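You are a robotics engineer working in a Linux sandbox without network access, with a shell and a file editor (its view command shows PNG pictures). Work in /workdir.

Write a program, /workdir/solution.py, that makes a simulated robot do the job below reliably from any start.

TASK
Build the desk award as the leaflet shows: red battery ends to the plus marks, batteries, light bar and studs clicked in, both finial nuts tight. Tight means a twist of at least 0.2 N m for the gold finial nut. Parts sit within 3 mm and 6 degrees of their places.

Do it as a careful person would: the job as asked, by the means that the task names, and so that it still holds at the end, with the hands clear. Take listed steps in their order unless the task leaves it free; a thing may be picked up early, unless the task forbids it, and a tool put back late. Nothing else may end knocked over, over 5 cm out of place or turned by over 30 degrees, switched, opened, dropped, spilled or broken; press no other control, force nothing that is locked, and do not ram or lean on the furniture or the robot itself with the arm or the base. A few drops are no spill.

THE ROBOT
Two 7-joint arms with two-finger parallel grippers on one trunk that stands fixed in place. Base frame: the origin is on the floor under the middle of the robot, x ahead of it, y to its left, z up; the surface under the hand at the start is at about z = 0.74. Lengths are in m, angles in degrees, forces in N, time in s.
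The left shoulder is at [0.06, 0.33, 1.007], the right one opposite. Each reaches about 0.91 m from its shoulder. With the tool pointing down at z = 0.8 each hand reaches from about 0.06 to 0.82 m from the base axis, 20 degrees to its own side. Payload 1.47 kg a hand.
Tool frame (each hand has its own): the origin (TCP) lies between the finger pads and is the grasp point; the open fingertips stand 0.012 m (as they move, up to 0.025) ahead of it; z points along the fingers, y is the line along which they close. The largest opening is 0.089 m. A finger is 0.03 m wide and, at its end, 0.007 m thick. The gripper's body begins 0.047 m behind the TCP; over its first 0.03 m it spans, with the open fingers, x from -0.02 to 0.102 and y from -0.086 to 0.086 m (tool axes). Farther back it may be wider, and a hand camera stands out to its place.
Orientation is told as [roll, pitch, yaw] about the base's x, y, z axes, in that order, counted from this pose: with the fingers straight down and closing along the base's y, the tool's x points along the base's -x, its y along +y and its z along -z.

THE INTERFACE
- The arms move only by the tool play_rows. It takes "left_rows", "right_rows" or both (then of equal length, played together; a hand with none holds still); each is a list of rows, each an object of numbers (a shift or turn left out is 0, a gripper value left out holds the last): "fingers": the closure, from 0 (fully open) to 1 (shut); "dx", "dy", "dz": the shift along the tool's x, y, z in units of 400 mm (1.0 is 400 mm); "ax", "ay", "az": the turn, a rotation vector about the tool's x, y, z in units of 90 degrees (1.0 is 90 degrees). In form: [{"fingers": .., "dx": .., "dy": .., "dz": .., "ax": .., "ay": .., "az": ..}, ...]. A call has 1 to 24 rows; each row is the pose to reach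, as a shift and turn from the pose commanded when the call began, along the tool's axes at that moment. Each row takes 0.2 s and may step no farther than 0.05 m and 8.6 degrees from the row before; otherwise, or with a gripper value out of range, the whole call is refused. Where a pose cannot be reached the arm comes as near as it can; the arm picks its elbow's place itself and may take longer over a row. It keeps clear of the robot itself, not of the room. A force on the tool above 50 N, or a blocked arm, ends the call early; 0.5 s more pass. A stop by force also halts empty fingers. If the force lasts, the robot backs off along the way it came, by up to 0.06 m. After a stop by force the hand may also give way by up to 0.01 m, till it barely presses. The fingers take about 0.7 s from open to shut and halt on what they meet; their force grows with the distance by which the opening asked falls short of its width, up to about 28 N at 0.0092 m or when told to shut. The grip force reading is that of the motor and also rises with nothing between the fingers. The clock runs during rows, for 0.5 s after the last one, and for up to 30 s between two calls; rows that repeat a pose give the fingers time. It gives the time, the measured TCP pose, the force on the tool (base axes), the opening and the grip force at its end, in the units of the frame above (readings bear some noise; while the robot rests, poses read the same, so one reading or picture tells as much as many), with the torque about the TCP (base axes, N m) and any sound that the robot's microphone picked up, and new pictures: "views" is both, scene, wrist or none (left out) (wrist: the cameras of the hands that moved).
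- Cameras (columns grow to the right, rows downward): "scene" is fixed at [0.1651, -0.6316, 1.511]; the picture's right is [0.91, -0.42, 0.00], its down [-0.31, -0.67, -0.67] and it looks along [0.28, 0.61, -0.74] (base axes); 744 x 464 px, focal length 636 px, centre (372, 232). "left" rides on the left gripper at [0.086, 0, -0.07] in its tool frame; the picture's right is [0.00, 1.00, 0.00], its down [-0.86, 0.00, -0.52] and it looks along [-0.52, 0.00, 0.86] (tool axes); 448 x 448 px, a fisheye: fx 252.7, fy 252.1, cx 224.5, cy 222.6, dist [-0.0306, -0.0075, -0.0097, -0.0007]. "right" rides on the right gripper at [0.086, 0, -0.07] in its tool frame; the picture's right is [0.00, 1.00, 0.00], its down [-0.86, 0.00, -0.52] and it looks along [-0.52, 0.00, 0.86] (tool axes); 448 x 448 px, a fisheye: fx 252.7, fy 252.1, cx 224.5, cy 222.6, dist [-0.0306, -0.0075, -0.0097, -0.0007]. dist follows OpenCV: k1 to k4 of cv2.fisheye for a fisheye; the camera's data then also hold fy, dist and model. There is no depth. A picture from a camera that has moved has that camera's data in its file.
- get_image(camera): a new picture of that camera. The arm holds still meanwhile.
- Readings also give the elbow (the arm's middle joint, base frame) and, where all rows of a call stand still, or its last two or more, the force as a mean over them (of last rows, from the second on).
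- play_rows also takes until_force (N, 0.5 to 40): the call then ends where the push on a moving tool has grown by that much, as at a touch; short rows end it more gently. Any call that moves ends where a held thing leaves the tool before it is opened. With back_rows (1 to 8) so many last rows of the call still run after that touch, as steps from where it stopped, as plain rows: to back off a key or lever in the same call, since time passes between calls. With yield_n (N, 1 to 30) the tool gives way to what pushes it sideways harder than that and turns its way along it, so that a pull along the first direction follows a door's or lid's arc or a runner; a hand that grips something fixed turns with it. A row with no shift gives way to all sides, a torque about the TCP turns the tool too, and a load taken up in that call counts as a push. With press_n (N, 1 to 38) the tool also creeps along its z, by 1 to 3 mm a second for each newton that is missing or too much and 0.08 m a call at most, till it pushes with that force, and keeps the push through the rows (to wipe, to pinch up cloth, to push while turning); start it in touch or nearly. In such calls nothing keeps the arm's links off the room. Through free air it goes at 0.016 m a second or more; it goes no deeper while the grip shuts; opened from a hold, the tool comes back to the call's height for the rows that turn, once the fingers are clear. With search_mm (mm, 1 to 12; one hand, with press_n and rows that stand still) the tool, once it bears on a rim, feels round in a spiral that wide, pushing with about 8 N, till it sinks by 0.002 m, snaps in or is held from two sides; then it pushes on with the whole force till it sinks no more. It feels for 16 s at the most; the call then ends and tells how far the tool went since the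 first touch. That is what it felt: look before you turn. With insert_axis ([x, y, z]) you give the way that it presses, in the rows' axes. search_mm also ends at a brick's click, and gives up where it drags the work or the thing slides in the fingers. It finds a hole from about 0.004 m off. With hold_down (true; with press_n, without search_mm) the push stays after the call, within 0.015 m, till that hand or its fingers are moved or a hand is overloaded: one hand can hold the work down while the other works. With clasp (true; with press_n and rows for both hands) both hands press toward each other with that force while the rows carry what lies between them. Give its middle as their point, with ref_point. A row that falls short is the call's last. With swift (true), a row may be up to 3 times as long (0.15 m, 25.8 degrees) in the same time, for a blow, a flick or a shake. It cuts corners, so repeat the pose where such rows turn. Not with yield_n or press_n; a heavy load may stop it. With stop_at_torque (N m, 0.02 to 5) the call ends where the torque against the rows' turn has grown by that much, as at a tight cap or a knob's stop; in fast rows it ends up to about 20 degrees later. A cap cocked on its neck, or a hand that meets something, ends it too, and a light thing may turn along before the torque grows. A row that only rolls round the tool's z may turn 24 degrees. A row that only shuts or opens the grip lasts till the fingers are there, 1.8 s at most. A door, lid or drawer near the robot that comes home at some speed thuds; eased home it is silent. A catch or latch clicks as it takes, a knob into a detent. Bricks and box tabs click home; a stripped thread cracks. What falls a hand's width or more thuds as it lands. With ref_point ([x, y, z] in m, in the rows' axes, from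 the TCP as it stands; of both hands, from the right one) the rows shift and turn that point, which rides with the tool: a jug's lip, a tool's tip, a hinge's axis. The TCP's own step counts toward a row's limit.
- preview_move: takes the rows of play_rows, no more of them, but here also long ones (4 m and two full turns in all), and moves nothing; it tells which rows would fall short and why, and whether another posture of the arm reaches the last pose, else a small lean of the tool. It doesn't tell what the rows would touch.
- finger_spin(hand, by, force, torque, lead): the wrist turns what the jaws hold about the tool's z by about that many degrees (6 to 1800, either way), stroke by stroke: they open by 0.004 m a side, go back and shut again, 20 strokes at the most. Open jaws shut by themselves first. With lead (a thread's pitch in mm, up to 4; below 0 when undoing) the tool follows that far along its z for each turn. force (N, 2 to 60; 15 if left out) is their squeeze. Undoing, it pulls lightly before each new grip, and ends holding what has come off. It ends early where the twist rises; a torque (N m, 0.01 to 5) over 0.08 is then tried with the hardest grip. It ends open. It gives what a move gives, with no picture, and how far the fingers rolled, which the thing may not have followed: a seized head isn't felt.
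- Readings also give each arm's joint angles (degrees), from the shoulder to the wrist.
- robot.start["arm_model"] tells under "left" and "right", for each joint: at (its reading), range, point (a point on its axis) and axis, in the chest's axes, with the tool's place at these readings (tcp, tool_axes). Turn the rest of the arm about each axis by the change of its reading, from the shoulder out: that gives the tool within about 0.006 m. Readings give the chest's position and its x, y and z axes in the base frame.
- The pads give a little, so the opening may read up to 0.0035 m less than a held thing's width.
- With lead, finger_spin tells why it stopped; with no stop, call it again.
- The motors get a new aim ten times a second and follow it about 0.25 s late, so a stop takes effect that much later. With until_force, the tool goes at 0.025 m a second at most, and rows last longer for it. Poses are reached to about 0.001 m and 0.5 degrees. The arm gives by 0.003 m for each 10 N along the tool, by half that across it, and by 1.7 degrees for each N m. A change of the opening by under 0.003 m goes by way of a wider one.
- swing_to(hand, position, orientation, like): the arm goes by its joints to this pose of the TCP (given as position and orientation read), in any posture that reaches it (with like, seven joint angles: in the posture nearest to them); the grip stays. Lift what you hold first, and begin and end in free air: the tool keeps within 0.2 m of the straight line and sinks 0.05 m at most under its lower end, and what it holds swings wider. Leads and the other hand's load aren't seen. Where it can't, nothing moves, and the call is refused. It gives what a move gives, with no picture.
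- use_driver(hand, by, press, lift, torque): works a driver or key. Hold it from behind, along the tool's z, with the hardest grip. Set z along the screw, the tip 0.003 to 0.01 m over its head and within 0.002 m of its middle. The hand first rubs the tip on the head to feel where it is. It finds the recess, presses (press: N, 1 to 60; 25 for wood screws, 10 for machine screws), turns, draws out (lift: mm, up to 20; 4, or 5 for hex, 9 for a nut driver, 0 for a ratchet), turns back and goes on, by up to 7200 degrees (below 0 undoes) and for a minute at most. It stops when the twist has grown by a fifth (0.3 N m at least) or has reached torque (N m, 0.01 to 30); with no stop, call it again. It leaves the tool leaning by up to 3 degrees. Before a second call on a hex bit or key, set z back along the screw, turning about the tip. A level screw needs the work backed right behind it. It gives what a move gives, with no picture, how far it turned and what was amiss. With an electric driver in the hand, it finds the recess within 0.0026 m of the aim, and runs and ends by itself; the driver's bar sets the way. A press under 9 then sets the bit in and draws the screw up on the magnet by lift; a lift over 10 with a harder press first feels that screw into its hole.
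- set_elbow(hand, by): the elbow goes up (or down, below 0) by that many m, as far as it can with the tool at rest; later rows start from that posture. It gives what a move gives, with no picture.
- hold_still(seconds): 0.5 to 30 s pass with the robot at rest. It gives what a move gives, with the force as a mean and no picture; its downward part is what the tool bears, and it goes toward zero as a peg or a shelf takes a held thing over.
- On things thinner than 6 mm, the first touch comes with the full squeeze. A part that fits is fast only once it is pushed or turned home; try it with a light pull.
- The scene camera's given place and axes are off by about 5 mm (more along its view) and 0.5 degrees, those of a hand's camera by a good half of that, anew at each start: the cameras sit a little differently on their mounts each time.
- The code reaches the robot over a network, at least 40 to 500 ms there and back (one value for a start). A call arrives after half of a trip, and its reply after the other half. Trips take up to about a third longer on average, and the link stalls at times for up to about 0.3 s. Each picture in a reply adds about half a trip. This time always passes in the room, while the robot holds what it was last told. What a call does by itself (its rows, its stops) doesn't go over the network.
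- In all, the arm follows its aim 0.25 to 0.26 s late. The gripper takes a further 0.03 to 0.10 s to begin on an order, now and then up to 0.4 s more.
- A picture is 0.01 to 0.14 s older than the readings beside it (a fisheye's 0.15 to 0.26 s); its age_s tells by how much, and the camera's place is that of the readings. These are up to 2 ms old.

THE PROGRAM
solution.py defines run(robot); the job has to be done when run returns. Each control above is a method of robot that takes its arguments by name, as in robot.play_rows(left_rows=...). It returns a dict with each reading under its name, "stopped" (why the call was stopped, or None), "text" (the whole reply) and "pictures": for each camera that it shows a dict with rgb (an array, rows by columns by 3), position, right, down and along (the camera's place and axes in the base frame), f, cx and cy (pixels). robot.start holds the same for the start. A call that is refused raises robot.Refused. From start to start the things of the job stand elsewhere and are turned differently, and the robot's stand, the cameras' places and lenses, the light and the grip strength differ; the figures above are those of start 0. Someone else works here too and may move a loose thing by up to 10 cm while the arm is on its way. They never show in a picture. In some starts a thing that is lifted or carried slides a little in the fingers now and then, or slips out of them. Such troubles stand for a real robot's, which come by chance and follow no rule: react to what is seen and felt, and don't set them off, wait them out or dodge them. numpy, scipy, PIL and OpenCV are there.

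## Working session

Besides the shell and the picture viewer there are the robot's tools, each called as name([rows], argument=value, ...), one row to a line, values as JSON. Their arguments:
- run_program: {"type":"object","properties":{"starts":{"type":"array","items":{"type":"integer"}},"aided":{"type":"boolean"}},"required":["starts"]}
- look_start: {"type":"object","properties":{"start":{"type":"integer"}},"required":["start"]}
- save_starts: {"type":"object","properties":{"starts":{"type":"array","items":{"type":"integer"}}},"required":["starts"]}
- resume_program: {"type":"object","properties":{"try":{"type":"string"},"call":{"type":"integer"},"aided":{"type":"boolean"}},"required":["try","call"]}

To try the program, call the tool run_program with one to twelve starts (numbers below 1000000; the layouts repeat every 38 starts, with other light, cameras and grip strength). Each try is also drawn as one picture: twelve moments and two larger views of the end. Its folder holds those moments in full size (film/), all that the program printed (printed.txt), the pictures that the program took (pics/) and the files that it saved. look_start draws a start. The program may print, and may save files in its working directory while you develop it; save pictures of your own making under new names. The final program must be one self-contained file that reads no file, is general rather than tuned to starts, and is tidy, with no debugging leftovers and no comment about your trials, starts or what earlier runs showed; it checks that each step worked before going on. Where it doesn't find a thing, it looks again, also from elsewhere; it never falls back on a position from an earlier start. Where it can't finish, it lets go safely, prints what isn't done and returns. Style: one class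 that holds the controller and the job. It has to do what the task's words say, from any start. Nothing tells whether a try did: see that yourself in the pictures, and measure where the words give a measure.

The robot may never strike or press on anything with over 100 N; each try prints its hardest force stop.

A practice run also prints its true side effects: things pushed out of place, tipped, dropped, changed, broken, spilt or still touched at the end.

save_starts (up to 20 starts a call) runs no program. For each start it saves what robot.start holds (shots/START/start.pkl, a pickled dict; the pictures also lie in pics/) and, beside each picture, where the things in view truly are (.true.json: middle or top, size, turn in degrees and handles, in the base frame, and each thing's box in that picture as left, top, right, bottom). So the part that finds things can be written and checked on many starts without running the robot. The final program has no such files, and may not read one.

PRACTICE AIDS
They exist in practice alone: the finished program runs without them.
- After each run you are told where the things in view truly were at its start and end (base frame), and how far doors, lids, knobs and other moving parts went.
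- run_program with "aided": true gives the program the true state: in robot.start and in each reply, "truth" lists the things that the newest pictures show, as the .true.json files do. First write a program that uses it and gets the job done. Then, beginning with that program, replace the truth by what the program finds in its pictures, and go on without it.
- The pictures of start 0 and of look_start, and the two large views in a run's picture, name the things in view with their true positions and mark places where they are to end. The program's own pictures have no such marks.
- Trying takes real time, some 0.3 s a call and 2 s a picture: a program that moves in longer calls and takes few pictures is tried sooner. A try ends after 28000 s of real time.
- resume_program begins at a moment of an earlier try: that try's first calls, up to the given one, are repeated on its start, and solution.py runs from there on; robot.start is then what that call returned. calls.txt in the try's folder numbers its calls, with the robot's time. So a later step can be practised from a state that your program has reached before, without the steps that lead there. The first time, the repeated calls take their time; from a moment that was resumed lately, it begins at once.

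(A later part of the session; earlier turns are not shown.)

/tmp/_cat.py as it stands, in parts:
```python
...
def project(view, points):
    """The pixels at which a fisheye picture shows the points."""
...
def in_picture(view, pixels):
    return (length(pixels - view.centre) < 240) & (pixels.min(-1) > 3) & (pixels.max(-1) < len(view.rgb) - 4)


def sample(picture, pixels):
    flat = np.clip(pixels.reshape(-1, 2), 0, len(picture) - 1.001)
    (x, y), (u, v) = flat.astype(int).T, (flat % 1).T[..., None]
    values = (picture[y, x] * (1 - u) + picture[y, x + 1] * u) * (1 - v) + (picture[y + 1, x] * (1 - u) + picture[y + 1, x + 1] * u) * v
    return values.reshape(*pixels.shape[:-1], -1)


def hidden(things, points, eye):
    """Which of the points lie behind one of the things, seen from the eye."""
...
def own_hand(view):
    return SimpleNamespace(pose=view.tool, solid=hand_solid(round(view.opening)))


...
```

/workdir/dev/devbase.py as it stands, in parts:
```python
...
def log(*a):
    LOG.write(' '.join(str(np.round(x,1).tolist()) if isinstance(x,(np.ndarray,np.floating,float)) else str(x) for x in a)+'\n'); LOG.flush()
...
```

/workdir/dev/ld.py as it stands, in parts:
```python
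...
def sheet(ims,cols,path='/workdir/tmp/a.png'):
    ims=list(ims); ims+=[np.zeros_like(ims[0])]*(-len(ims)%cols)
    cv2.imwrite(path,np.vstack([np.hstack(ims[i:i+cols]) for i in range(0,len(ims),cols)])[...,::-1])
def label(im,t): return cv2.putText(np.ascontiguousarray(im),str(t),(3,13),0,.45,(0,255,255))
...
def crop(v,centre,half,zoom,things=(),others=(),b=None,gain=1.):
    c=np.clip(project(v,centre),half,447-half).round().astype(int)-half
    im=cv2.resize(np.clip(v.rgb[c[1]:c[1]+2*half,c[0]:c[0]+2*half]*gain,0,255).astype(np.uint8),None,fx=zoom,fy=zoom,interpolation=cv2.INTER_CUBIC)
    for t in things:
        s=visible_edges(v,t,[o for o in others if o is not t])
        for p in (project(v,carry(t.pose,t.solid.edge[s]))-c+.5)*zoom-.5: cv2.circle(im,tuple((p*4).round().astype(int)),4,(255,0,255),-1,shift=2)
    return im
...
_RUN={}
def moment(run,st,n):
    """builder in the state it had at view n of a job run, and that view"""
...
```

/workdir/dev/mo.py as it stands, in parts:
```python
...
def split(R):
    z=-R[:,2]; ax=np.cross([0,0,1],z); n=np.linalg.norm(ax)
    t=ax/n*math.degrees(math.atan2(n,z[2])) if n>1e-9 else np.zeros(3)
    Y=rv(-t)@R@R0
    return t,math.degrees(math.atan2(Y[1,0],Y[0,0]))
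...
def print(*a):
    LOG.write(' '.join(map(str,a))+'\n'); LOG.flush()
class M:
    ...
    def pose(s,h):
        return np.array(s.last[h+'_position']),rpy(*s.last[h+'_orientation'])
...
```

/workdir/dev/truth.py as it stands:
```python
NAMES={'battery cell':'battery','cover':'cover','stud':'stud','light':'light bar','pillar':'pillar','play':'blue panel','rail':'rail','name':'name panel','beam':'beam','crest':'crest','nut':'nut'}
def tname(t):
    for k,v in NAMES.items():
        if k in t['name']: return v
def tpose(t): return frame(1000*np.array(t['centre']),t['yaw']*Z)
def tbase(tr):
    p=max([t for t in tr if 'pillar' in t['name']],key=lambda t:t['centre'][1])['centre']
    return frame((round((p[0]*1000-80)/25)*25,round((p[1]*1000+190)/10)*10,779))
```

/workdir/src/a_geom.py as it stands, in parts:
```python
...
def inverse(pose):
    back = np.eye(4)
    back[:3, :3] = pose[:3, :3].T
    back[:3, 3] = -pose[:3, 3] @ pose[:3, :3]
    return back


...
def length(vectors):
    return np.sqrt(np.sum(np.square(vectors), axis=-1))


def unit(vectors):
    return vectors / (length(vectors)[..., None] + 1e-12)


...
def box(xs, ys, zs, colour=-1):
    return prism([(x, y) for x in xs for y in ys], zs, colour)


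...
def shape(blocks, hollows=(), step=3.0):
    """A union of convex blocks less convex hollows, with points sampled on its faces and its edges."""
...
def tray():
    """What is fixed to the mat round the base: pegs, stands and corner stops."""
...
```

```bash
cd /workdir; grep -A200 'STEP pillar 75' runs/015_start78/log.txt | grep -v "^  re \|held" | cut -c1-150 | head -90
```

```text
STEP pillar 75 t861 c385 v139 cpu76
  plan right fit 0.1 [604.0,-260.0,809.0] > [555.0,4.0,834.0] lean [0.0,0.0] head [-0.0,-0.0] grip [0.0,0.0,51.0] [44, 35]
  gauge [-0.3,-0.2,0.2] err[-1.6,-0.1,0.4] ty-90,0 v142
  sink [0.0,-0.2,0.3] F [0.0,0.0,0.0] c405
  check [-1.0,-0.2,-0.0] [-0.0,-0.0,-0.0] f0.81 s0.88 TRUE[0.9,0.5,0.0] y-90 t0 v145
STEP pillar -75 t901 c408 v145 cpu78
  plan right fit 0.1 [604.0,-331.0,809.0] > [555.0,-146.0,834.0] lean [0.0,0.0] head [-0.0,-0.0] grip [0.0,0.0,51.0] [44, 35]
  gauge [-0.2,-0.1,0.2] err[-0.5,0.2,-0.2] ty90,0 v148
  sink [0.2,0.4,0.3] F [0.0,0.0,1.0] c429
  check [-0.6,0.2,-0.6] [-0.0,-0.0,-0.0] f0.80 s0.84 TRUE[1.1,0.5,0.0] y90 t0 v151
STEP blue panel 0 t941 c432 v151 cpu79
  plan left fit 0.5 [598.0,181.0,784.0] > [555.0,-71.0,823.0] lean [0.0,0.0] head [-90.0,-90.0] grip [0.0,0.0,38.0] [26, 17]
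  gauge [-0.0,0.0,-0.0] err[-1.5,0.4,-0.7] ty-89,1 v154
  sink [0.6,0.1,1.1] F [1.0,2.0,1.0] c447
  check [0.3,0.5,0.6] [1.0,-0.0,0.0] f0.55 s0.67 TRUE[1.0,-0.5,0.5] y-90 t0 v157
STEP rail 0 t979 c450 v157 cpu81
  plan left fit 1.2 [688.0,216.0,755.0] > [555.0,-71.0,865.0] lean [0.0,0.0] head [25.0,-90.0] grip [0.0,0.0,21.0] [34, 25]
  gauge [-0.1,0.0,0.0] err[-1.3,0.3,-0.7] ty-90,0 v160
  sink [2.4,0.0,0.3] F [-0.0,-0.0,1.0] c467
  check [1.2,0.1,-0.2] [0.0,0.0,-0.0] f0.50 s0.92 TRUE[2.0,-0.5,0.5] y-90 t0 v163
STEP name panel 0 t1016 c470 v163 cpu82
  plan left fit 1.3 [484.0,267.0,760.0] > [555.0,-71.0,882.0] lean [0.0,0.0] head [-63.0,-90.0] grip [0.0,0.0,20.0] [24, 15]
  gauge [0.1,-0.2,0.2] err[-1.3,-0.4,-0.7] ty90,0 v166
  sink [0.7,-0.2,1.1] F [-0.0,-0.0,1.0] c484
  check [0.3,0.3,0.7] [-0.0,-1.0,-0.0] f0.62 s0.93 TRUE[1.0,-0.5,-0.5] y90 t0 v169
STEP beam 0 t1049 c487 v169 cpu84
  plan right fit 0.3 [402.0,-71.0,756.0] > [555.0,-71.0,901.0] lean [0.0,0.0] head [90.0,90.0] grip [0.0,0.0,20.0] [48, 39]
  gauge [-0.2,-0.0,-0.2] err[-0.5,-0.4,0.8] ty-90,0 v172
  sink [1.7,0.6,3.9] F [1.0,-1.0,0.0] c505
  press 10 {'search_mm': 3} [2.1,0.3,-0.3] F [0.0,-1.0,1.0] c506
  sink [2.1,0.3,-0.3] F [-0.0,-1.0,1.0] c507
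  check [0.7,0.0,-0.4] [-0.0,0.0,1.0] f0.70 s0.97 TRUE[2.0,1.5,0.0] y-90 t0 v175
STEP crest 0 t1099 c510 v175 cpu85
  plan right fit 0.4 [549.0,-400.0,781.0] > [556.0,-71.0,929.0] lean [0.0,0.0] head [-89.0,90.0] grip [0.0,0.0,25.0] [28, 19]
  gauge [-1.1,0.0,-1.3] err[0.6,0.1,0.3] ty90,1 v178
  sink [0.9,1.1,9.7] F [0.0,-0.0,1.0] c531
  press 10 {'search_mm': 3} [2.2,-2.6,0.1] F [-1.0,-0.0,1.0] c532
  sink [2.1,-2.6,0.1] F [-0.0,1.0,1.0] c533
  check [0.7,-1.4,0.6] [0.0,0.0,-1.0] f0.66 s0.92 TRUE[2.0,-0.5,-0.5] y90 t0 v181
STEP nut 75 t1147 c536 v181 cpu86
  plan right fit 0.8 [601.0,-402.0,763.0] > [555.0,4.0,922.0] lean [0.0,0.0] head [-18.0,30.0] grip [0.0,0.0,14.0] [44, 36]
  gauge [0.0,0.1,0.0] err[-1.2,0.0,-0.2] ty132,0 v184
  sink [0.2,-0.5,6.2] F [-1.0,0.0,-1.0] c548
  press 4 {'turn': 50} [0.0,0.4,6.0] F [-0.0,2.0,3.0] c549
   >> 550  fingers rolled=600.0 [556.1,5.0,940.0] [-0.2, -0.6, 99.8]
   >> 554  fingers rolled=600.0 [555.1,4.8,938.7] [-0.5, -0.6, -140.3]
   >> 559  fingers rolled=600.0 [555.2,5.3,937.6] [-0.3, 0.3, 159.6]
   >> 564 the twist at the wrist rose to the torque asked for fingers rolled=325.0 [555.6,4.8,936.7] [0.0, -0.1, -126.8]
  check [-0.6,-0.5,-0.1] [0.0,-0.0,0.0] f0.78 s0.94 TRUE[0.9,0.5,0.0] y116 t0 v187
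STEP nut -75 t1350 c567 v187 cpu87
  plan right fit 4.0 [459.0,-304.0,763.0] > [555.0,-146.0,922.0] lean [0.0,0.0] head [89.0,10.0] grip [0.0,0.0,14.0] [44, 36]
  gauge [-0.9,0.0,-0.1] err[-0.7,0.1,0.1] ty-106,0 v190
  sink [-0.8,0.0,6.5] F [0.0,-0.0,1.0] c580
  press 4 {'turn': 50} [-0.3,1.5,6.3] F [-2.0,-1.0,3.0] c581
   >> 582  fingers rolled=600.0 [555.6,-145.1,940.1] [-0.6, -0.5, 80.0]
   >> 587  fingers rolled=600.0 [555.9,-145.3,938.7] [-0.3, -0.5, -160.6]
   >> 592  fingers rolled=600.0 [556.2,-145.5,938.0] [-0.1, -0.1, 139.1]
   >> 597 the twist at the wrist rose to the torque asked for fingers rolled=351.0 [556.3,-146.4,937.1] [-0.4, 0.0, -103.3]
  check [0.5,-0.6,0.1] [0.0,-0.0,0.0] f0.76 s0.93 TRUE[1.1,0.5,0.0] y-128 t0 v193
END 17 t1570 c601 v193 cpu88
```

```bash
cd /workdir; c(){ echo "-- $1"; grep -B$3 -A$4 -m${5:-1} "$2" runs/015_start$1/log.txt | cut -c1-175; }; c 76 "meet something" 2 3 2; c 85 "meet something" 4 3; c 78 "not closed" 2 4; c 83 "not closed" 2 4; c 87 "50 N" 4 8; c 87 "stud does not sit" 6 4;  c 76 "left the tool; the" 12 5
```

```text
-- 76
  re battery d[-0.3,-0.2,-0.0] y24 t0 s0.92 f0.72 l0.91 err[-0.7,-0.8,0.0] ty24,0 v24
  plan left fit 8.5 [422.0,-57.0,756.0] > [449.0,187.0,770.0] lean [12.0,12.0] head [24.0,-90.0] grip [0.0,0.0,22.0] [21, 19]
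  SETBACK the fingers meet something on their way to the battery t179 c68 v24
  re battery d[-0.0,0.2,0.0] y23 t0 s0.90 f0.67 l0.91 err[-0.7,-0.7,0.1] ty24,0 v26
  plan left fit 10.0 [422.0,-57.0,756.0] > [449.0,187.0,770.0] lean [12.0,12.0] head [24.0,-90.0] grip [0.0,0.0,22.0] [21, 19]
  held w14.0 [0.5,0.0,0.5] t195 c77 v27
--
  re stud d[0.8,-0.1,-0.0] y105 t0 s0.70 f0.97 l0.77 err[1.0,-0.1,0.5] ty-111,0 v71
  plan right fit 9.5 [535.0,-19.0,755.0] > [449.0,79.0,797.0] lean [15.0,15.0] head [105.0,126.0] grip [-0.0,1.0,24.0] [42, 33]
  SETBACK the fingers meet something on their way to the stud t468 c205 v71
  re stud d[-0.0,0.2,0.0] y105 t0 s0.71 f0.97 l0.77 err[1.0,0.1,0.5] ty-111,0 v73
  plan right fit 10.1 [535.0,-19.0,755.0] > [449.0,79.0,797.0] lean [15.0,15.0] head [123.0,144.0] grip [0.0,-1.0,24.0] [42, 33]
  held w23.8 [0.1,0.0,-0.6] t486 c215 v74
-- 85
  check [0.7,0.5,-0.3] [0.0,0.0,0.0] f0.81 s0.74 TRUE[-0.5,1.1,0.5] y-89 t0 v62
STEP stud -50 t445 c162 v62 cpu38
  re stud d[0.5,0.6,0.0] y149 t0 s0.69 f0.98 l0.75 err[1.0,0.5,0.5] ty-67,0 v64
  plan right fit 7.0 [670.0,-79.0,755.0] > [549.0,-20.0,796.0] lean [0.0,0.0] head [86.0,-9.0] grip [0.0,0.0,23.0] [31, 33]
  SETBACK the fingers meet something on their way to the stud t458 c166 v64
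  re stud d[-0.1,0.2,0.0] y148 t0 s0.65 f0.96 l0.71 err[1.0,0.7,0.5] ty-67,0 v66
  plan right fit 8.9 [670.0,-79.0,755.0] > [549.0,-20.0,796.0] lean [0.0,0.0] head [95.0,-0.0] grip [0.0,7.0,23.0] [31, 33]
  held w23.6 [0.3,0.0,1.6] t476 c174 v67
-- 78
  re cover d[-0.6,-0.2,0.1] y-90 t0 s0.42 f0.45 l0.00 err[-26.2,18.0,0.5] ty-90,0 v36
  plan left fit 2.2 [369.0,180.0,760.0] > [498.0,-70.0,785.0] lean [0.0,0.0] head [-90.0,-90.0] grip [0.0,0.0,20.0] [74, 65]
  SETBACK the fingers have not closed on the cover t264 c121 v37
  re cover d[22.7,-0.4,0.2] y-77 t0 s0.54 f0.05 l0.58 err[-14.6,23.5,0.5] ty-89,0 v39
  found cover [405.0,157.0,760.0] y90 t0 s0.86 f0.70
  re cover d[-0.4,0.2,-0.0] y90 t0 s0.88 f0.66 l0.97 err[-1.4,1.6,0.4] ty-89,0 v41
  plan left fit 2.7 [405.0,158.0,760.0] > [498.0,-70.0,785.0] lean [0.0,0.0] head [-89.0,-90.0] grip [0.0,0.0,20.0] [74, 65]
-- 83
  re battery d[0.7,-0.2,-0.1] y-90 t0 s0.90 f0.73 l0.91 err[0.0,-0.5,-0.0] ty-90,0 v31
  plan right fit 5.5 [355.0,-216.0,756.0] > [498.0,-77.0,769.0] lean [8.0,10.0] head [90.0,90.0] grip [-3.0,0.0,22.0] [32, 23]
  SETBACK the fingers have not closed on the battery t247 c85 v32
  re battery d[0.1,0.3,0.1] y-90 t0 s0.86 f0.66 l0.86 err[0.2,-0.3,0.0] ty-90,1 v34
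  plan right fit 9.0 [355.0,-215.0,756.0] > [498.0,-77.0,769.0] lean [8.0,10.0] head [90.0,90.0] grip [-3.0,0.0,22.0] [21, 23]
  held w14.1 [-0.4,0.0,0.6] t265 c94 v35
  gauge [-0.0,-0.0,-0.0] err[-0.2,-0.2,-0.4] ty-90,5 v35
-- 87
  check [-0.3,-0.3,0.7] [-1.0,0.0,-0.0] f0.54 s0.73 TRUE[-0.0,-0.9,0.5] y-90 t14 v28
STEP battery -57 t227 c79 v28 cpu29
  re battery d[-0.9,0.3,-0.0] y-169 t0 s0.91 f0.68 l0.93 err[-0.8,1.1,0.0] ty-169,0 v30
  plan right relay 4.2 [416.0,-261.0,756.0] > [334.0,-98.0,756.0] lean [0.0,0.0] head [-79.0,-0.0] grip [0.0,0.0,21.0] [68, 59]
   >> 88 e tool passed its limit at 50 N (the readings are from after the stop)
  held w49.8 [-0.1,0.0,1.6] t250 c88 v31
  gauge [-0.4,1.4,-0.0] err[-1.8,0.6,-0.6] ty-90,0 v31
  sink [-0.4,-1.4,-1.2] F [1.0,-0.0,1.0] c93
  re battery d[1.6,1.3,1.2] y-89 t0 s0.88 f0.68 l0.89 err[0.2,0.9,0.0] ty-90,0 v34
  plan right fit 1.6 [335.0,-98.0,756.0] > [499.0,-126.0,770.0] lean [8.0,10.0] head [90.0,90.0] grip [-3.0,0.0,21.0] [32, 23]
  held w13.8 [0.0,0.0,-0.4] t283 c104 v35
  gauge [-0.4,-0.7,1.5] err[1.1,0.3,-0.7] ty-90,4 v35
  sink [0.4,0.2,6.3] F [-1.0,1.0,0.0] c108
-- 87
  sink [-0.3,-0.5,5.7] F [0.0,0.0,-1.0] c164
  press 10  [2.3,1.6,5.4] F [-1.0,-0.0,10.0] c165
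   >> 166 row 7 (right hand): it sank and bears again, or is held from two sides snap
  press 10 {'search_mm': 3} [-3.1,0.9,-0.1] F [-0.0,-1.0,0.0] c166
  sink [-3.0,0.9,-0.1] F [-0.0,0.0,0.0] c167
  check [-3.0,2.0,0.4] [0.0,-0.0,-0.0] f0.83 s0.73 TRUE[-1.0,0.1,0.5] y53 t0 v56
  SETBACK the stud does not sit in its place t432 c170 v56
  re stud d[0.9,0.4,0.5] y124 t1 s0.47 f0.89 l0.70 err[1.0,1.6,0.5] ty53,0 v58
  re name panel d[0.8,0.8,0.0] y100 t0 s0.30 f0.78 l0.10 err[1.0,1.8,0.5] ty-80,0 v58
  plan left fit 7.9 [499.0,-17.0,797.0] > [501.0,-20.0,797.0] lean [2.0,0.0] head [-20.0,-18.0] grip [0.0,0.0,26.0] [42, 33]
  held w23.9 [-0.1,0.0,1.0] t462 c181 v59
-- 76
  plan right relay 1.9 [255.0,-167.0,747.0] > [306.0,14.0,756.0] lean [3.0,15.0] head [6.0,30.0] grip [0.0,-6.0,21.0] [68, 59]
  held w50.0 [-0.3,0.0,0.1] t237 c98 v33
  gauge [-0.4,-0.3,0.0] err[0.2,-0.2,0.1] ty-61,12 v33
  sink [-0.9,0.5,0.5] F [0.0,-1.0,0.0] c101
  re battery d[5.6,19.2,15.1] y150 t65 s0.03 f0.28 l-0.95 err[17.7,-34.3,15.7] ty-60,39 v36
  MISSING ['battery']
  over [305.0,15.0,757.0] ['battery'] t258 c108 v36
  found battery [293.0,68.0,756.0] y-60 t0 s0.89 f0.88
  re battery d[0.2,-0.4,-0.0] y-59 t0 s0.93 f0.71 l0.94 err[-0.1,-0.9,0.0] ty-60,39 v41
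  plan left fit 1.6 [293.0,67.0,756.0] > [449.0,73.0,770.0] lean [8.0,10.0] head [-60.0,-90.0] grip [-3.0,0.0,21.0] [32, 23]
  held w14.0 [0.1,0.0,0.4] t291 c127 v42
   >> 128 stopped in row 8 (left hand): the held thing left the tool
  SETBACK stopped in row 8 (left hand): the held thing left the tool; the commanded pose is now the measured one t293 c128 v42
  over [444.0,75.0,884.0] ['battery'] t298 c131 v42
  found battery [312.0,68.0,756.0] y-64 t0 s0.89 f0.72
  re battery d[1.4,0.3,0.0] y-63 t0 s0.88 f0.68 l0.85 err[0.6,0.0,0.0] ty-64,17 v47
  plan right fit 8.0 [314.0,68.0,756.0] > [449.0,73.0,770.0] lean [8.0,10.0] head [117.0,90.0] grip [-3.0,0.0,22.0] [21, 23]
  held w14.1 [0.6,0.0,-0.2] t328 c144 v48
```

```bash
cd /workdir; python - <<'E'
import re,glob,numpy as np,collections
S=collections.defaultdict(list)
for f in sorted(glob.glob('runs/015*/log.txt')):
    st=None;last=None;np_=0
    for l in open(f):
        if l.startswith('STEP'): st=l.split()[1]; np_=0
        m=re.match(r'  sink (\[.*?\])',l)
        if m: last=eval(m.group(1))
        if 'search_mm' in l: np_+=1
        m=re.match(r'  check (\[.*?\]) (\[.*?\]) f(\S+) s(\S+) TRUE(\[.*?\])',l)
        if m: S[st].append([*eval(m.group(1)),float(m.group(3)),float(m.group(4)),*eval(m.group(5)),*last,np_])
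np.set_printoptions(precision=1,suppress=True,linewidth=200)
print('check xyz, fit, shown, TRUE xyz, sink xyz, searches')
for k,v in S.items():
    v=np.array(v); print(k,len(v),'\n  mean',v.mean(0),'\n  sd  ',v.std(0),'\n  min ',v.min(0),'\n  max ',v.max(0))
E
cat > /tmp/j.py <<'E'
exec(open('/workdir/dev/ld.py').read())
ims=[]
for st,ns,c in ((83,(31,32),(355,-215,756)),(87,(30,),(417,-262,756)),(76,(24,79),None),(85,(64,),(669,-80,754))):
  for n in ns:
    b,v=moment(15,st,n-(0 if (st,n) in((76,79),) else 1))
    cc=np.array(c if c else ((423,-56,756) if n==24 else (296,159,757)),float)
    ims.append(label(crop(v,cc,110,1),'%d %d %s'%(st,v.number,v.tag)))
sheet(ims,6)
E
timeout 100 python /tmp/j.py
```

```text
check xyz, fit, shown, TRUE xyz, sink xyz, searches
battery 39 
  mean [ 0.3  0.   0.9  0.6  0.8 -0.   0.2  1.   0.2 -0.1  3.9  0.4] 
  sd   [0.6 0.4 0.4 0.1 0.1 0.8 0.5 0.7 0.6 0.7 2.8 0.5] 
  min  [-0.7 -1.1  0.1  0.4  0.7 -1.8 -0.9  0.5 -0.9 -1.5 -0.9  0. ] 
  max  [ 1.7  1.2  1.8  0.7  0.9  1.6  1.1  3.5  1.5  1.7 11.9  2. ]
cover 12 
  mean [-0.1  0.1 -0.4  0.8  1.  -0.2 -0.2 -0.1 -0.2  0.2 -1.1  0.5] 
  sd   [0.9 0.6 0.6 0.  0.  1.  0.7 0.9 0.9 0.7 1.3 0.5] 
  min  [-1.2 -0.8 -0.9  0.7  1.  -1.8 -1.9 -0.5 -1.8 -0.9 -3.4  0. ] 
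  max  [2.  1.  1.3 0.8 1.  2.  0.6 2.5 1.9 1.7 1.7 1. ]
stud 36 
  mean [-0.2 -0.2  0.3  0.8  0.8 -0.3  0.   0.5 -0.2 -0.   1.2  0.2] 
  sd   [0.9 0.8 0.4 0.1 0.1 0.8 0.5 0.2 1.  0.6 2.  0.4] 
  min  [-3.  -1.5 -0.5  0.7  0.7 -1.8 -0.9  0.5 -3.6 -1.6 -0.5  0. ] 
  max  [1.5 2.2 1.1 0.9 0.9 2.  1.1 1.5 1.2 1.  8.3 1. ]
pillar 4 
  mean [-0.8 -0.5 -0.4  0.8  0.9  0.6  0.2  0.   0.1  0.1  0.2  0.5] 
  sd   [0.2 0.5 0.2 0.  0.  0.4 0.2 0.  0.4 0.2 0.1 0.5] 
  min  [-1.  -1.  -0.6  0.7  0.8  0.1  0.   0.  -0.6 -0.2  0.   0. ] 
  max  [-0.5  0.2 -0.   0.8  0.9  1.1  0.5  0.   0.6  0.4  0.3  1. ]
blue 2 
  mean [-0.1  0.2  0.5  0.6  0.6  0.6  0.2  0.5  0.5 -0.1  0.9  0. ] 
  sd   [0.4 0.2 0.1 0.  0.  0.5 0.8 0.  0.1 0.2 0.3 0. ] 
  min  [-0.5  0.   0.4  0.6  0.6  0.1 -0.5  0.5  0.4 -0.3  0.6  0. ] 
  max  [0.3 0.5 0.6 0.6 0.7 1.  1.  0.5 0.6 0.1 1.1 0. ]
rail 2 
  mean [ 0.8  0.  -0.2  0.6  0.8  1.6 -0.8  0.5  1.9 -0.1  0.4  0. ] 
  sd   [0.4 0.1 0.1 0.1 0.1 0.4 0.2 0.  0.5 0.1 0.1 0. ] 
  min  [ 0.4 -0.1 -0.2  0.5  0.8  1.1 -1.   0.5  1.4 -0.1  0.3  0. ] 
  max  [ 1.2  0.1 -0.1  0.6  0.9  2.  -0.5  0.5  2.4  0.   0.5  0. ]
name 2 
  mean [-0.2  0.   0.9  0.6  0.9  0.6 -0.8 -0.5  1.  -0.1  2.3  1.5] 
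  sd   [0.5 0.2 0.2 0.  0.  0.5 0.2 0.  0.3 0.2 1.2 1.5] 
  min  [-0.7 -0.2  0.7  0.6  0.9  0.1 -1.  -0.5  0.7 -0.2  1.1  0. ] 
  max  [ 0.3  0.3  1.1  0.7  0.9  1.  -0.5 -0.5  1.3  0.1  3.5  3. ]
beam 2 
  mean [ 0.   0.1 -0.2  0.7  1.   1.1  1.2  0.   1.4  0.  -0.1  0.5] 
  sd   [0.6 0.1 0.2 0.  0.  1.  0.2 0.  0.8 0.3 0.2 0.5] 
  min  [-0.6  0.  -0.4  0.7  1.   0.1  1.   0.   0.6 -0.3 -0.3  0. ] 
  max  [0.7 0.1 0.1 0.7 1.  2.  1.5 0.  2.1 0.3 0.1 1. ]
crest 2 
  mean [ 1.  -1.6  0.4  0.7  0.9  1.1 -0.8 -0.5  1.6 -1.4  0.3  0.5] 
  sd   [0.3 0.2 0.2 0.  0.  1.  0.2 0.  0.6 1.1 0.2 0.5] 
  min  [ 0.7 -1.8  0.2  0.7  0.9  0.1 -1.  -0.5  1.  -2.6  0.1  0. ] 
  max  [ 1.4 -1.4  0.6  0.7  0.9  2.  -0.5 -0.5  2.1 -0.3  0.6  1. ]
nut 4 
  mean [ 0.5 -0.7  0.2  0.8  0.9  0.6  0.8  0.  -0.1  0.1  6.3  0. ] 
  sd   [0.7 0.2 0.2 0.  0.  0.4 0.2 0.  0.4 0.4 0.2 0. ] 
  min  [-0.6 -1.1 -0.1  0.7  0.9  0.1  0.5  0.  -0.8 -0.5  6.1  0. ] 
  max  [ 1.3 -0.5  0.4  0.8  0.9  1.1  1.   0.   0.2  0.4  6.5  0. ]
```

View /workdir/tmp/a.png

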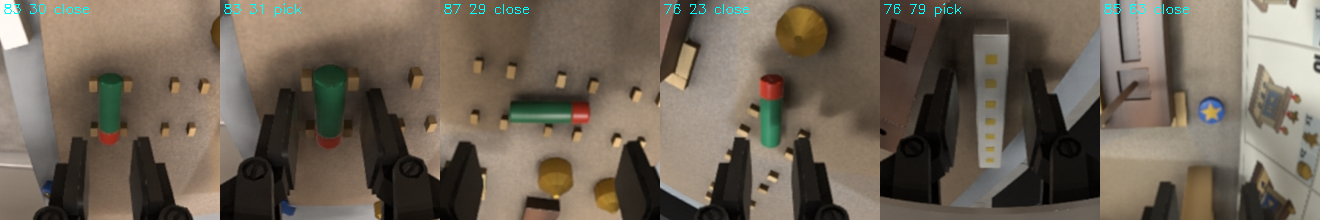

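```bash
cd /workdir; grep -B9 "TRUE\[[^]]*,\(3.5\|2.5\)\]" runs/015*/log.txt | cut -c10-150 | grep -v "held\|  re " | head -50; cat > /tmp/j.py <<'E'
exec(open('/workdir/dev/ld.py').read())
ims=[]
for st,n,c in ((87,29,(405,-246,752)),(87,28,(405,-246,752)),(87,30,(405,-246,752)),(85,62,(640,-85,755)),(85,63,(640,-85,755))):
    b,v=moment(15,st,n)
    T=SimpleNamespace(solid=shape(b.tray.blocks,step=1.2) if not ims else T.solid,pose=b.base.pose)
    ims.append(np.vstack([label(crop(v,np.array(c,float),35,4,th,gain=1.2),'%d %d %s'%(st,v.number,v.tag)) for th in ([],[T])]))
sheet(ims,5)
E
timeout 100 python /tmp/j.py
```

```text
start77/log.txt-  plan left fit 3.7 [252.0,69.0,756.0] > [399.0,-127.0,770.0] lean [0.0,12.0] head [59.0,-90.0] grip [0.0,0.0,21.0] [32, 19]
start77/log.txt-  gauge [-0.1,-0.0,0.1] err[-0.4,0.1,-0.3] ty-90,11 v35
start77/log.txt-  sink [1.4,-1.9,11.4] F [-1.0,0.0,0.0] c120
start77/log.txt-  press 12  [2.1,-2.6,7.8] F [0.0,2.0,9.0] c121
start77/log.txt-  press 10 {'search_mm': 3} [-1.0,-0.2,0.6] F [1.0,-1.0,1.0] c122
start77/log.txt-  sink [-0.9,-0.2,0.6] F [1.0,-0.0,0.0] c123
start77/log.txt-  press 12  [-0.9,-0.3,0.5] F [-2.0,7.0,12.0] c124
start77/log.txt:  check [0.0,1.2,1.3] [-0.0,0.0,-1.0] f0.48 s0.85 TRUE[-1.4,-0.1,2.5] y-92 t11 v38

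start79/log.txt-  plan left fit 1.5 [248.0,14.0,756.0] > [400.0,74.0,769.0] lean [8.0,10.0] head [-59.0,-90.0] grip [-3.0,0.0,21.0] [32, 23]
start79/log.txt-  gauge [-1.0,-0.4,-0.2] err[0.6,-0.5,0.3] ty-90,101 v40
start79/log.txt-  sink [-0.7,-0.8,11.1] F [-0.0,1.0,-0.0] c135
start79/log.txt-  press 12  [1.2,-2.3,7.0] F [-2.0,1.0,10.0] c136
start79/log.txt-  press 10 {'search_mm': 3} [-0.7,0.7,0.8] F [0.0,-0.0,-1.0] c137
start79/log.txt-  sink [-0.7,0.6,0.9] F [-0.0,-1.0,0.0] c138
start79/log.txt-  press 12  [-0.6,0.5,0.7] F [-3.0,3.0,12.0] c139
start79/log.txt:  check [0.0,-0.3,0.6] [1.0,-0.0,-0.0] f0.45 s0.82 TRUE[-1.8,0.5,2.5] y-91 t99 v43

start82/log.txt-  sink [0.4,0.2,11.6] F [-1.0,0.0,1.0] c51
start82/log.txt-  press 12  [0.5,2.0,4.8] F [-3.0,-2.0,11.0] c52
start82/log.txt-  press 10 {'search_mm': 3} [-0.8,1.5,3.9] F [-1.0,0.0,-0.0] c53
start82/log.txt-  sink [-0.7,1.4,3.9] F [0.0,-1.0,-0.0] c54
start82/log.txt-  press 12  [-0.4,1.6,3.6] F [-6.0,-4.0,12.0] c55
start82/log.txt-  press 10 {'search_mm': 4} [-0.4,1.4,2.3] F [1.0,-0.0,1.0] c56
start82/log.txt-  sink [-0.4,1.5,2.3] F [0.0,-0.0,0.0] c57
start82/log.txt:  check [0.2,-0.3,1.3] [-1.0,-0.0,-1.0] f0.47 s0.76 TRUE[-0.9,1.1,2.5] y-90 t9 v22

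start83/log.txt-  plan right fit 2.7 [458.0,-281.0,756.0] > [498.0,37.0,769.0] lean [0.0,12.0] head [115.0,90.0] grip [0.0,0.0,21.0] [32, 19]
start83/log.txt-  gauge [-1.1,0.0,0.6] err[-0.2,0.1,-0.3] ty-90,11 v25
start83/log.txt-  sink [0.5,0.3,11.8] F [1.0,-1.0,1.0] c64
start83/log.txt-  press 12  [2.3,1.2,7.4] F [-2.0,-2.0,11.0] c65
start83/log.txt-  press 10 {'search_mm': 3} [1.5,-0.7,1.0] F [0.0,1.0,-0.0] c66
start83/log.txt-  sink [1.5,-0.7,1.0] F [2.0,-1.0,-0.0] c67
start83/log.txt-  press 12  [1.7,-0.6,0.8] F [-4.0,-4.0,12.0] c68
start83/log.txt:  check [0.2,-1.1,1.7] [-0.0,-0.0,1.0] f0.52 s0.83 TRUE[0.6,0.2,3.5] y-89 t13 v28

start87/log.txt-   >> 109  snap
start87/log.txt-  press 12  [0.1,0.3,1.8] F [-6.0,-2.0,12.0] c109
start87/log.txt-  check [0.1,0.3,1.4] [-2.0,-0.0,0.0] f0.56 s0.79 TRUE[-0.0,-0.9,1.5] y-90 t4 v38
start87/log.txt-STEP cover 0 t300 c112 v38 cpu33
start87/log.txt-  plan left fit 1.3 [429.0,210.0,760.0] > [499.0,-69.0,786.0] lean [0.0,0.0] head [-101.0,-90.0] grip [0.0,0.0,18.0] [74, 65]
start87/log.txt-  gauge [0.2,2.9,-1.6] err[-2.1,0.2,0.5] ty-90,0 v41
start87/log.txt-  sink [0.4,-0.6,-0.7] F [-0.0,0.0,-1.0] c125
start87/log.txt:  check [2.0,-0.7,1.3] [-1.0,-3.0,0.0] f0.75 s0.96 TRUE[-0.0,-1.9,2.5] y-90 t1 v44
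```

View /workdir/tmp/a.png

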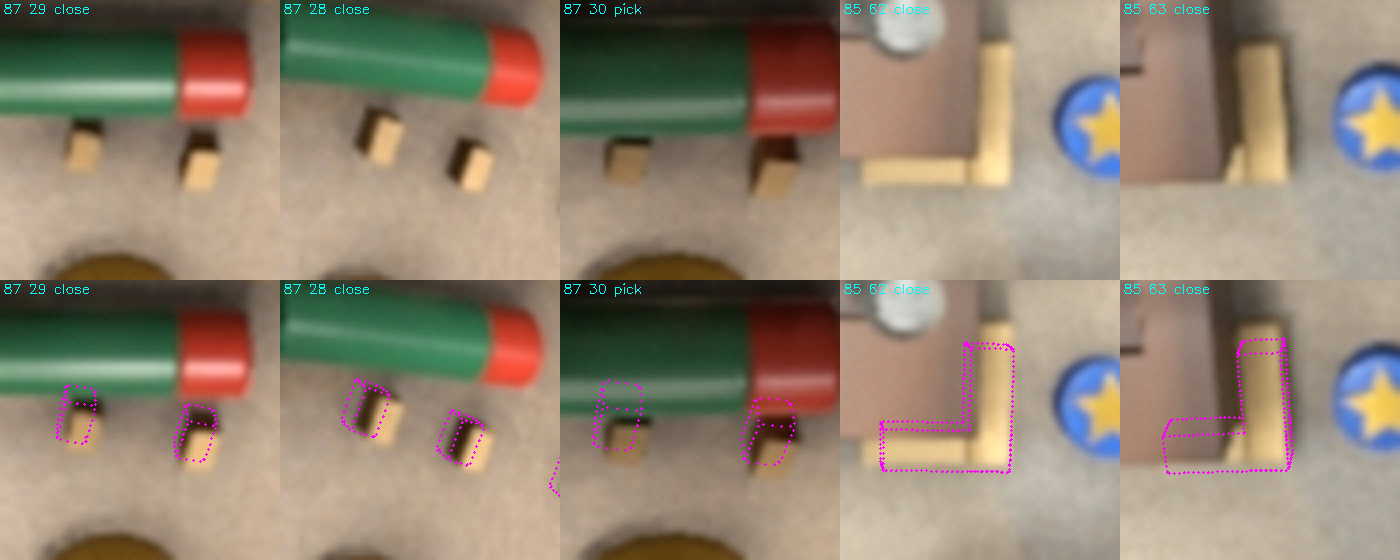

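```bash
cd /workdir; cat > dev/t_fix.py <<'E'
exec(open('/workdir/dev/ld.py').read())
views=[]
for st in range(76,88):
    b,v=moment(15,st,20); N=len(list(_RUN.values())[0][0]); V=list(_RUN.values())[0][0]; seen=[]
    for n in range(10,N):
        if V[n]['tag'] not in('close','pick','base') : continue
        p=V[n]['tool'][:3,3]
        if any(length(p-q)<12 for q in seen): continue
        seen.append(p)
        b,v=moment(15,st,n); v.pose=inverse(b.base.pose)@v.pose; v.tool=inverse(b.base.pose)@v.tool
        v.others=[SimpleNamespace(solid=t.solid,pose=inverse(b.base.pose)@t.pose) for t in [b.base]+b.loose+b.placed]
        v.smooth=None; views.append(v)
print(len(views))
rng=np.random.default_rng(0)
def edges(p):
    x0,x1,y0,y1,z=p; z0=-30
    c=np.array([(x0,y0),(x1,y0),(x1,y1),(x0,y1)]); P=[];T=[];O=[]
    out=np.array([(0,-1,0),(1,0,0),(0,1,0),(-1,0,0.)])
    for k in range(4):
        a,b_=c[k],c[(k+1)%4]
        for t in (.15,.38,.62,.85):
            q=a+(b_-a)*t
            P+=[(*q,z),(*q,z0)]; T+=[(*unit(b_-a),0)]*2; O+=[out[k]+Z,out[k]+.3*Z]
        for t in (.3,.7): P.append((*a,z0+(z-z0)*t)); T.append(Z); O.append(out[k]+out[k-1])
    return np.array(P,float),np.array(T,float),np.array(O,float)
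for i,blk in enumerate(b.tray.blocks):
    if i%2!=int(sys.argv[1]): continue
    lo,hi=blk.corners.min(0),blk.corners.max(0); p=np.array([lo[0],hi[0],lo[1],hi[1],hi[2]])
    mid=(lo+hi)/2
    U=sorted([v for v in views if length(project(v,mid)-v.centre)<190 and not hidden([own_hand(v)]+v.others,(mid+5*Z)[None],v.pose[:3,3])[0]],key=lambda v:length(v.pose[:3,3]-mid))[:45]
    for sig,sd in ((1.8,2.),(1.,.8),(.7,.4)):
        S=[cv2.GaussianBlur(v.rgb.astype(np.float32),(0,0),sig) for v in U]
        P,T,O=edges(p); me=SimpleNamespace(solid=SimpleNamespace(blocks=[box(p[:2],p[2:4],(-30,p[4]))],hollows=[],bounds=np.array([lo-5,hi+5])),pose=np.eye(4))
        vis=[];acr=[]
        for v in U:
            px=project(v,P); vis.append(in_picture(v,px)&~hidden([own_hand(v),me]+v.others,P+.4*O,v.pose[:3,3])); acr.append(unit(project(v,P+.1*T)-px)[:,::-1]*(-1,1))
        def score(p):
            P=edges(p)[0]; s=0
            for v,im,m,a in zip(U,S,vis,acr):
                if m.any():
                    px=project(v,P[m]); s+=np.sqrt(length(sample(im,px+.7*a[m])-sample(im,px-.7*a[m]))).sum()
            return s
        best=score(p)
        for it in range(110):
            d=rng.normal(0,sd,5)*(rng.random(5)<.4)
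            if it%3==0: d[1]=d[0]; d[3]=d[2]
            q=p+d
            if q[1]-q[0]>2.5 and q[3]-q[2]>2.5:
                s=score(q)
                if s>best: best,p=s,q
    print(i,'was',[lo[0],hi[0],lo[1],hi[1],hi[2]],'now',p.round(1).tolist(),'c',((p[[0,2]]+p[[1,3]])/2).round(1).tolist(),'sz',(p[[1,3]]-p[[0,2]]).round(1).tolist(),len(U),flush=True)
E
(timeout 500 python dev/t_fix.py 0 > tmp/o1.txt 2>&1 & timeout 500 python dev/t_fix.py 1 > tmp/o2.txt 2>&1; wait); cat tmp/o1.txt tmp/o2.txt | sed 's/np.float64//g; s/[()]//g' | sort -n
```

```text
0 was [-81.0, -76.0, -180.0, -172.0, -25.0] now [-81.9, -77.6, -179.6, -172.3, -22.6] c [-79.8, -176.0] sz [4.3, 7.3] 45
1 was [-81.0, -76.0, -218.0, -210.0, -25.0] now [-82.0, -77.6, -217.5, -210.3, -22.5] c [-79.8, -213.9] sz [4.4, 7.2] 45
2 was [-60.0, -55.0, -180.0, -172.0, -25.0] now [-61.8, -57.7, -179.6, -172.3, -22.8] c [-59.7, -175.9] sz [4.1, 7.4] 45
3 was [-60.0, -55.0, -218.0, -210.0, -25.0] now [-61.9, -57.6, -217.8, -210.2, -22.5] c [-59.8, -214.0] sz [4.2, 7.6] 45
4 was [-132.0, -127.0, -180.0, -172.0, -25.0] now [-132.0, -127.7, -179.8, -172.5, -22.7] c [-129.9, -176.1] sz [4.3, 7.3] 45
5 was [-132.0, -127.0, -218.0, -210.0, -25.0] now [-132.2, -127.7, -217.6, -210.4, -22.7] c [-130.0, -214.0] sz [4.5, 7.2] 45
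6 was [-111.0, -106.0, -180.0, -172.0, -25.0] now [-111.9, -107.4, -179.8, -172.3, -22.5] c [-109.6, -176.1] sz [4.5, 7.5] 45
7 was [-111.0, -106.0, -218.0, -210.0, -25.0] now [-111.9, -107.4, -217.5, -210.2, -22.4] c [-109.6, -213.9] sz [4.6, 7.4] 45
8 was [-182.0, -177.0, -180.0, -172.0, -25.0] now [-182.2, -177.8, -180.0, -172.4, -22.7] c [-180.0, -176.2] sz [4.5, 7.6] 45
9 was [-182.0, -177.0, -218.0, -210.0, -25.0] now [-182.3, -177.8, -217.8, -210.3, -22.7] c [-180.0, -214.1] sz [4.5, 7.6] 45
10 was [-161.0, -156.0, -180.0, -172.0, -25.0] now [-162.0, -157.5, -179.9, -172.4, -22.6] c [-159.7, -176.2] sz [4.5, 7.5] 45
11 was [-161.0, -156.0, -218.0, -210.0, -25.0] now [-162.0, -157.5, -217.8, -210.4, -22.6] c [-159.7, -214.1] sz [4.5, 7.4] 45
12 was [-6.5, 1.5, 200.0, 300.0, -19.5] now [-6.4, 1.2, 200.8, 300.0, -21.5] c [-2.6, 250.4] sz [7.6, 99.2] 45
13 was [8.5, 16.5, 200.0, 300.0, -19.5] now [8.6, 16.0, 200.5, 300.0, -21.8] c [12.3, 250.3] sz [7.4, 99.5] 45
14 was [61.5, 69.5, 200.0, 300.0, -19.5] now [63.8, 71.2, 200.7, 300.3, -18.1] c [67.5, 250.5] sz [7.4, 99.7] 45
15 was [78.5, 86.5, 200.0, 300.0, -19.5] now [78.9, 86.2, 200.3, 300.5, -17.4] c [82.6, 250.4] sz [7.4, 100.2] 33
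16 was [11.5, 19.5, -345.0, -315.0, -19.5] now [12.1, 19.3, -344.7, -315.2, -19.5] c [15.7, -329.9] sz [7.2, 29.5] 45
17 was [30.5, 38.5, -345.0, -315.0, -19.5] now [30.9, 38.4, -344.4, -315.2, -19.8] c [34.6, -329.8] sz [7.6, 29.2] 45
18 was [-71.0, -61.0, -126.0, -96.0, -20.0] now [-70.0, -60.8, -125.3, -90.9, -21.8] c [-65.4, -108.1] sz [9.1, 34.4] 45
19 was [-71.0, -41.0, -126.0, -116.0, -20.0] now [-61.4, -35.7, -125.2, -115.8, -21.6] c [-48.6, -120.5] sz [25.7, 9.4] 45
20 was [-71.0, -61.0, 96.0, 126.0, -20.0] now [-70.3, -61.2, 90.9, 125.6, -21.4] c [-65.8, 108.2] sz [9.1, 34.6] 45
21 was [-71.0, -41.0, 116.0, 126.0, -20.0] now [-70.3, -36.1, 116.0, 125.4, -21.3] c [-53.2, 120.7] sz [34.1, 9.4] 34
22 was [61.0, 71.0, -126.0, -96.0, -20.0] now [61.6, 70.3, -125.1, -90.3, -22.2] c [66.0, -107.7] sz [8.7, 34.8] 44
23 was [41.0, 71.0, -126.0, -116.0, -20.0] now [36.0, 70.6, -125.2, -115.6, -21.8] c [53.3, -120.4] sz [34.6, 9.6] 41
24 was [61.0, 71.0, 96.0, 126.0, -20.0] now [61.7, 70.1, 90.7, 125.1, -21.4] c [65.9, 107.9] sz [8.4, 34.4] 34
25 was [41.0, 71.0, 116.0, 126.0, -20.0] now [36.0, 70.3, 115.9, 125.4, -21.2] c [53.2, 120.6] sz [34.2, 9.5] 20
446
446
```

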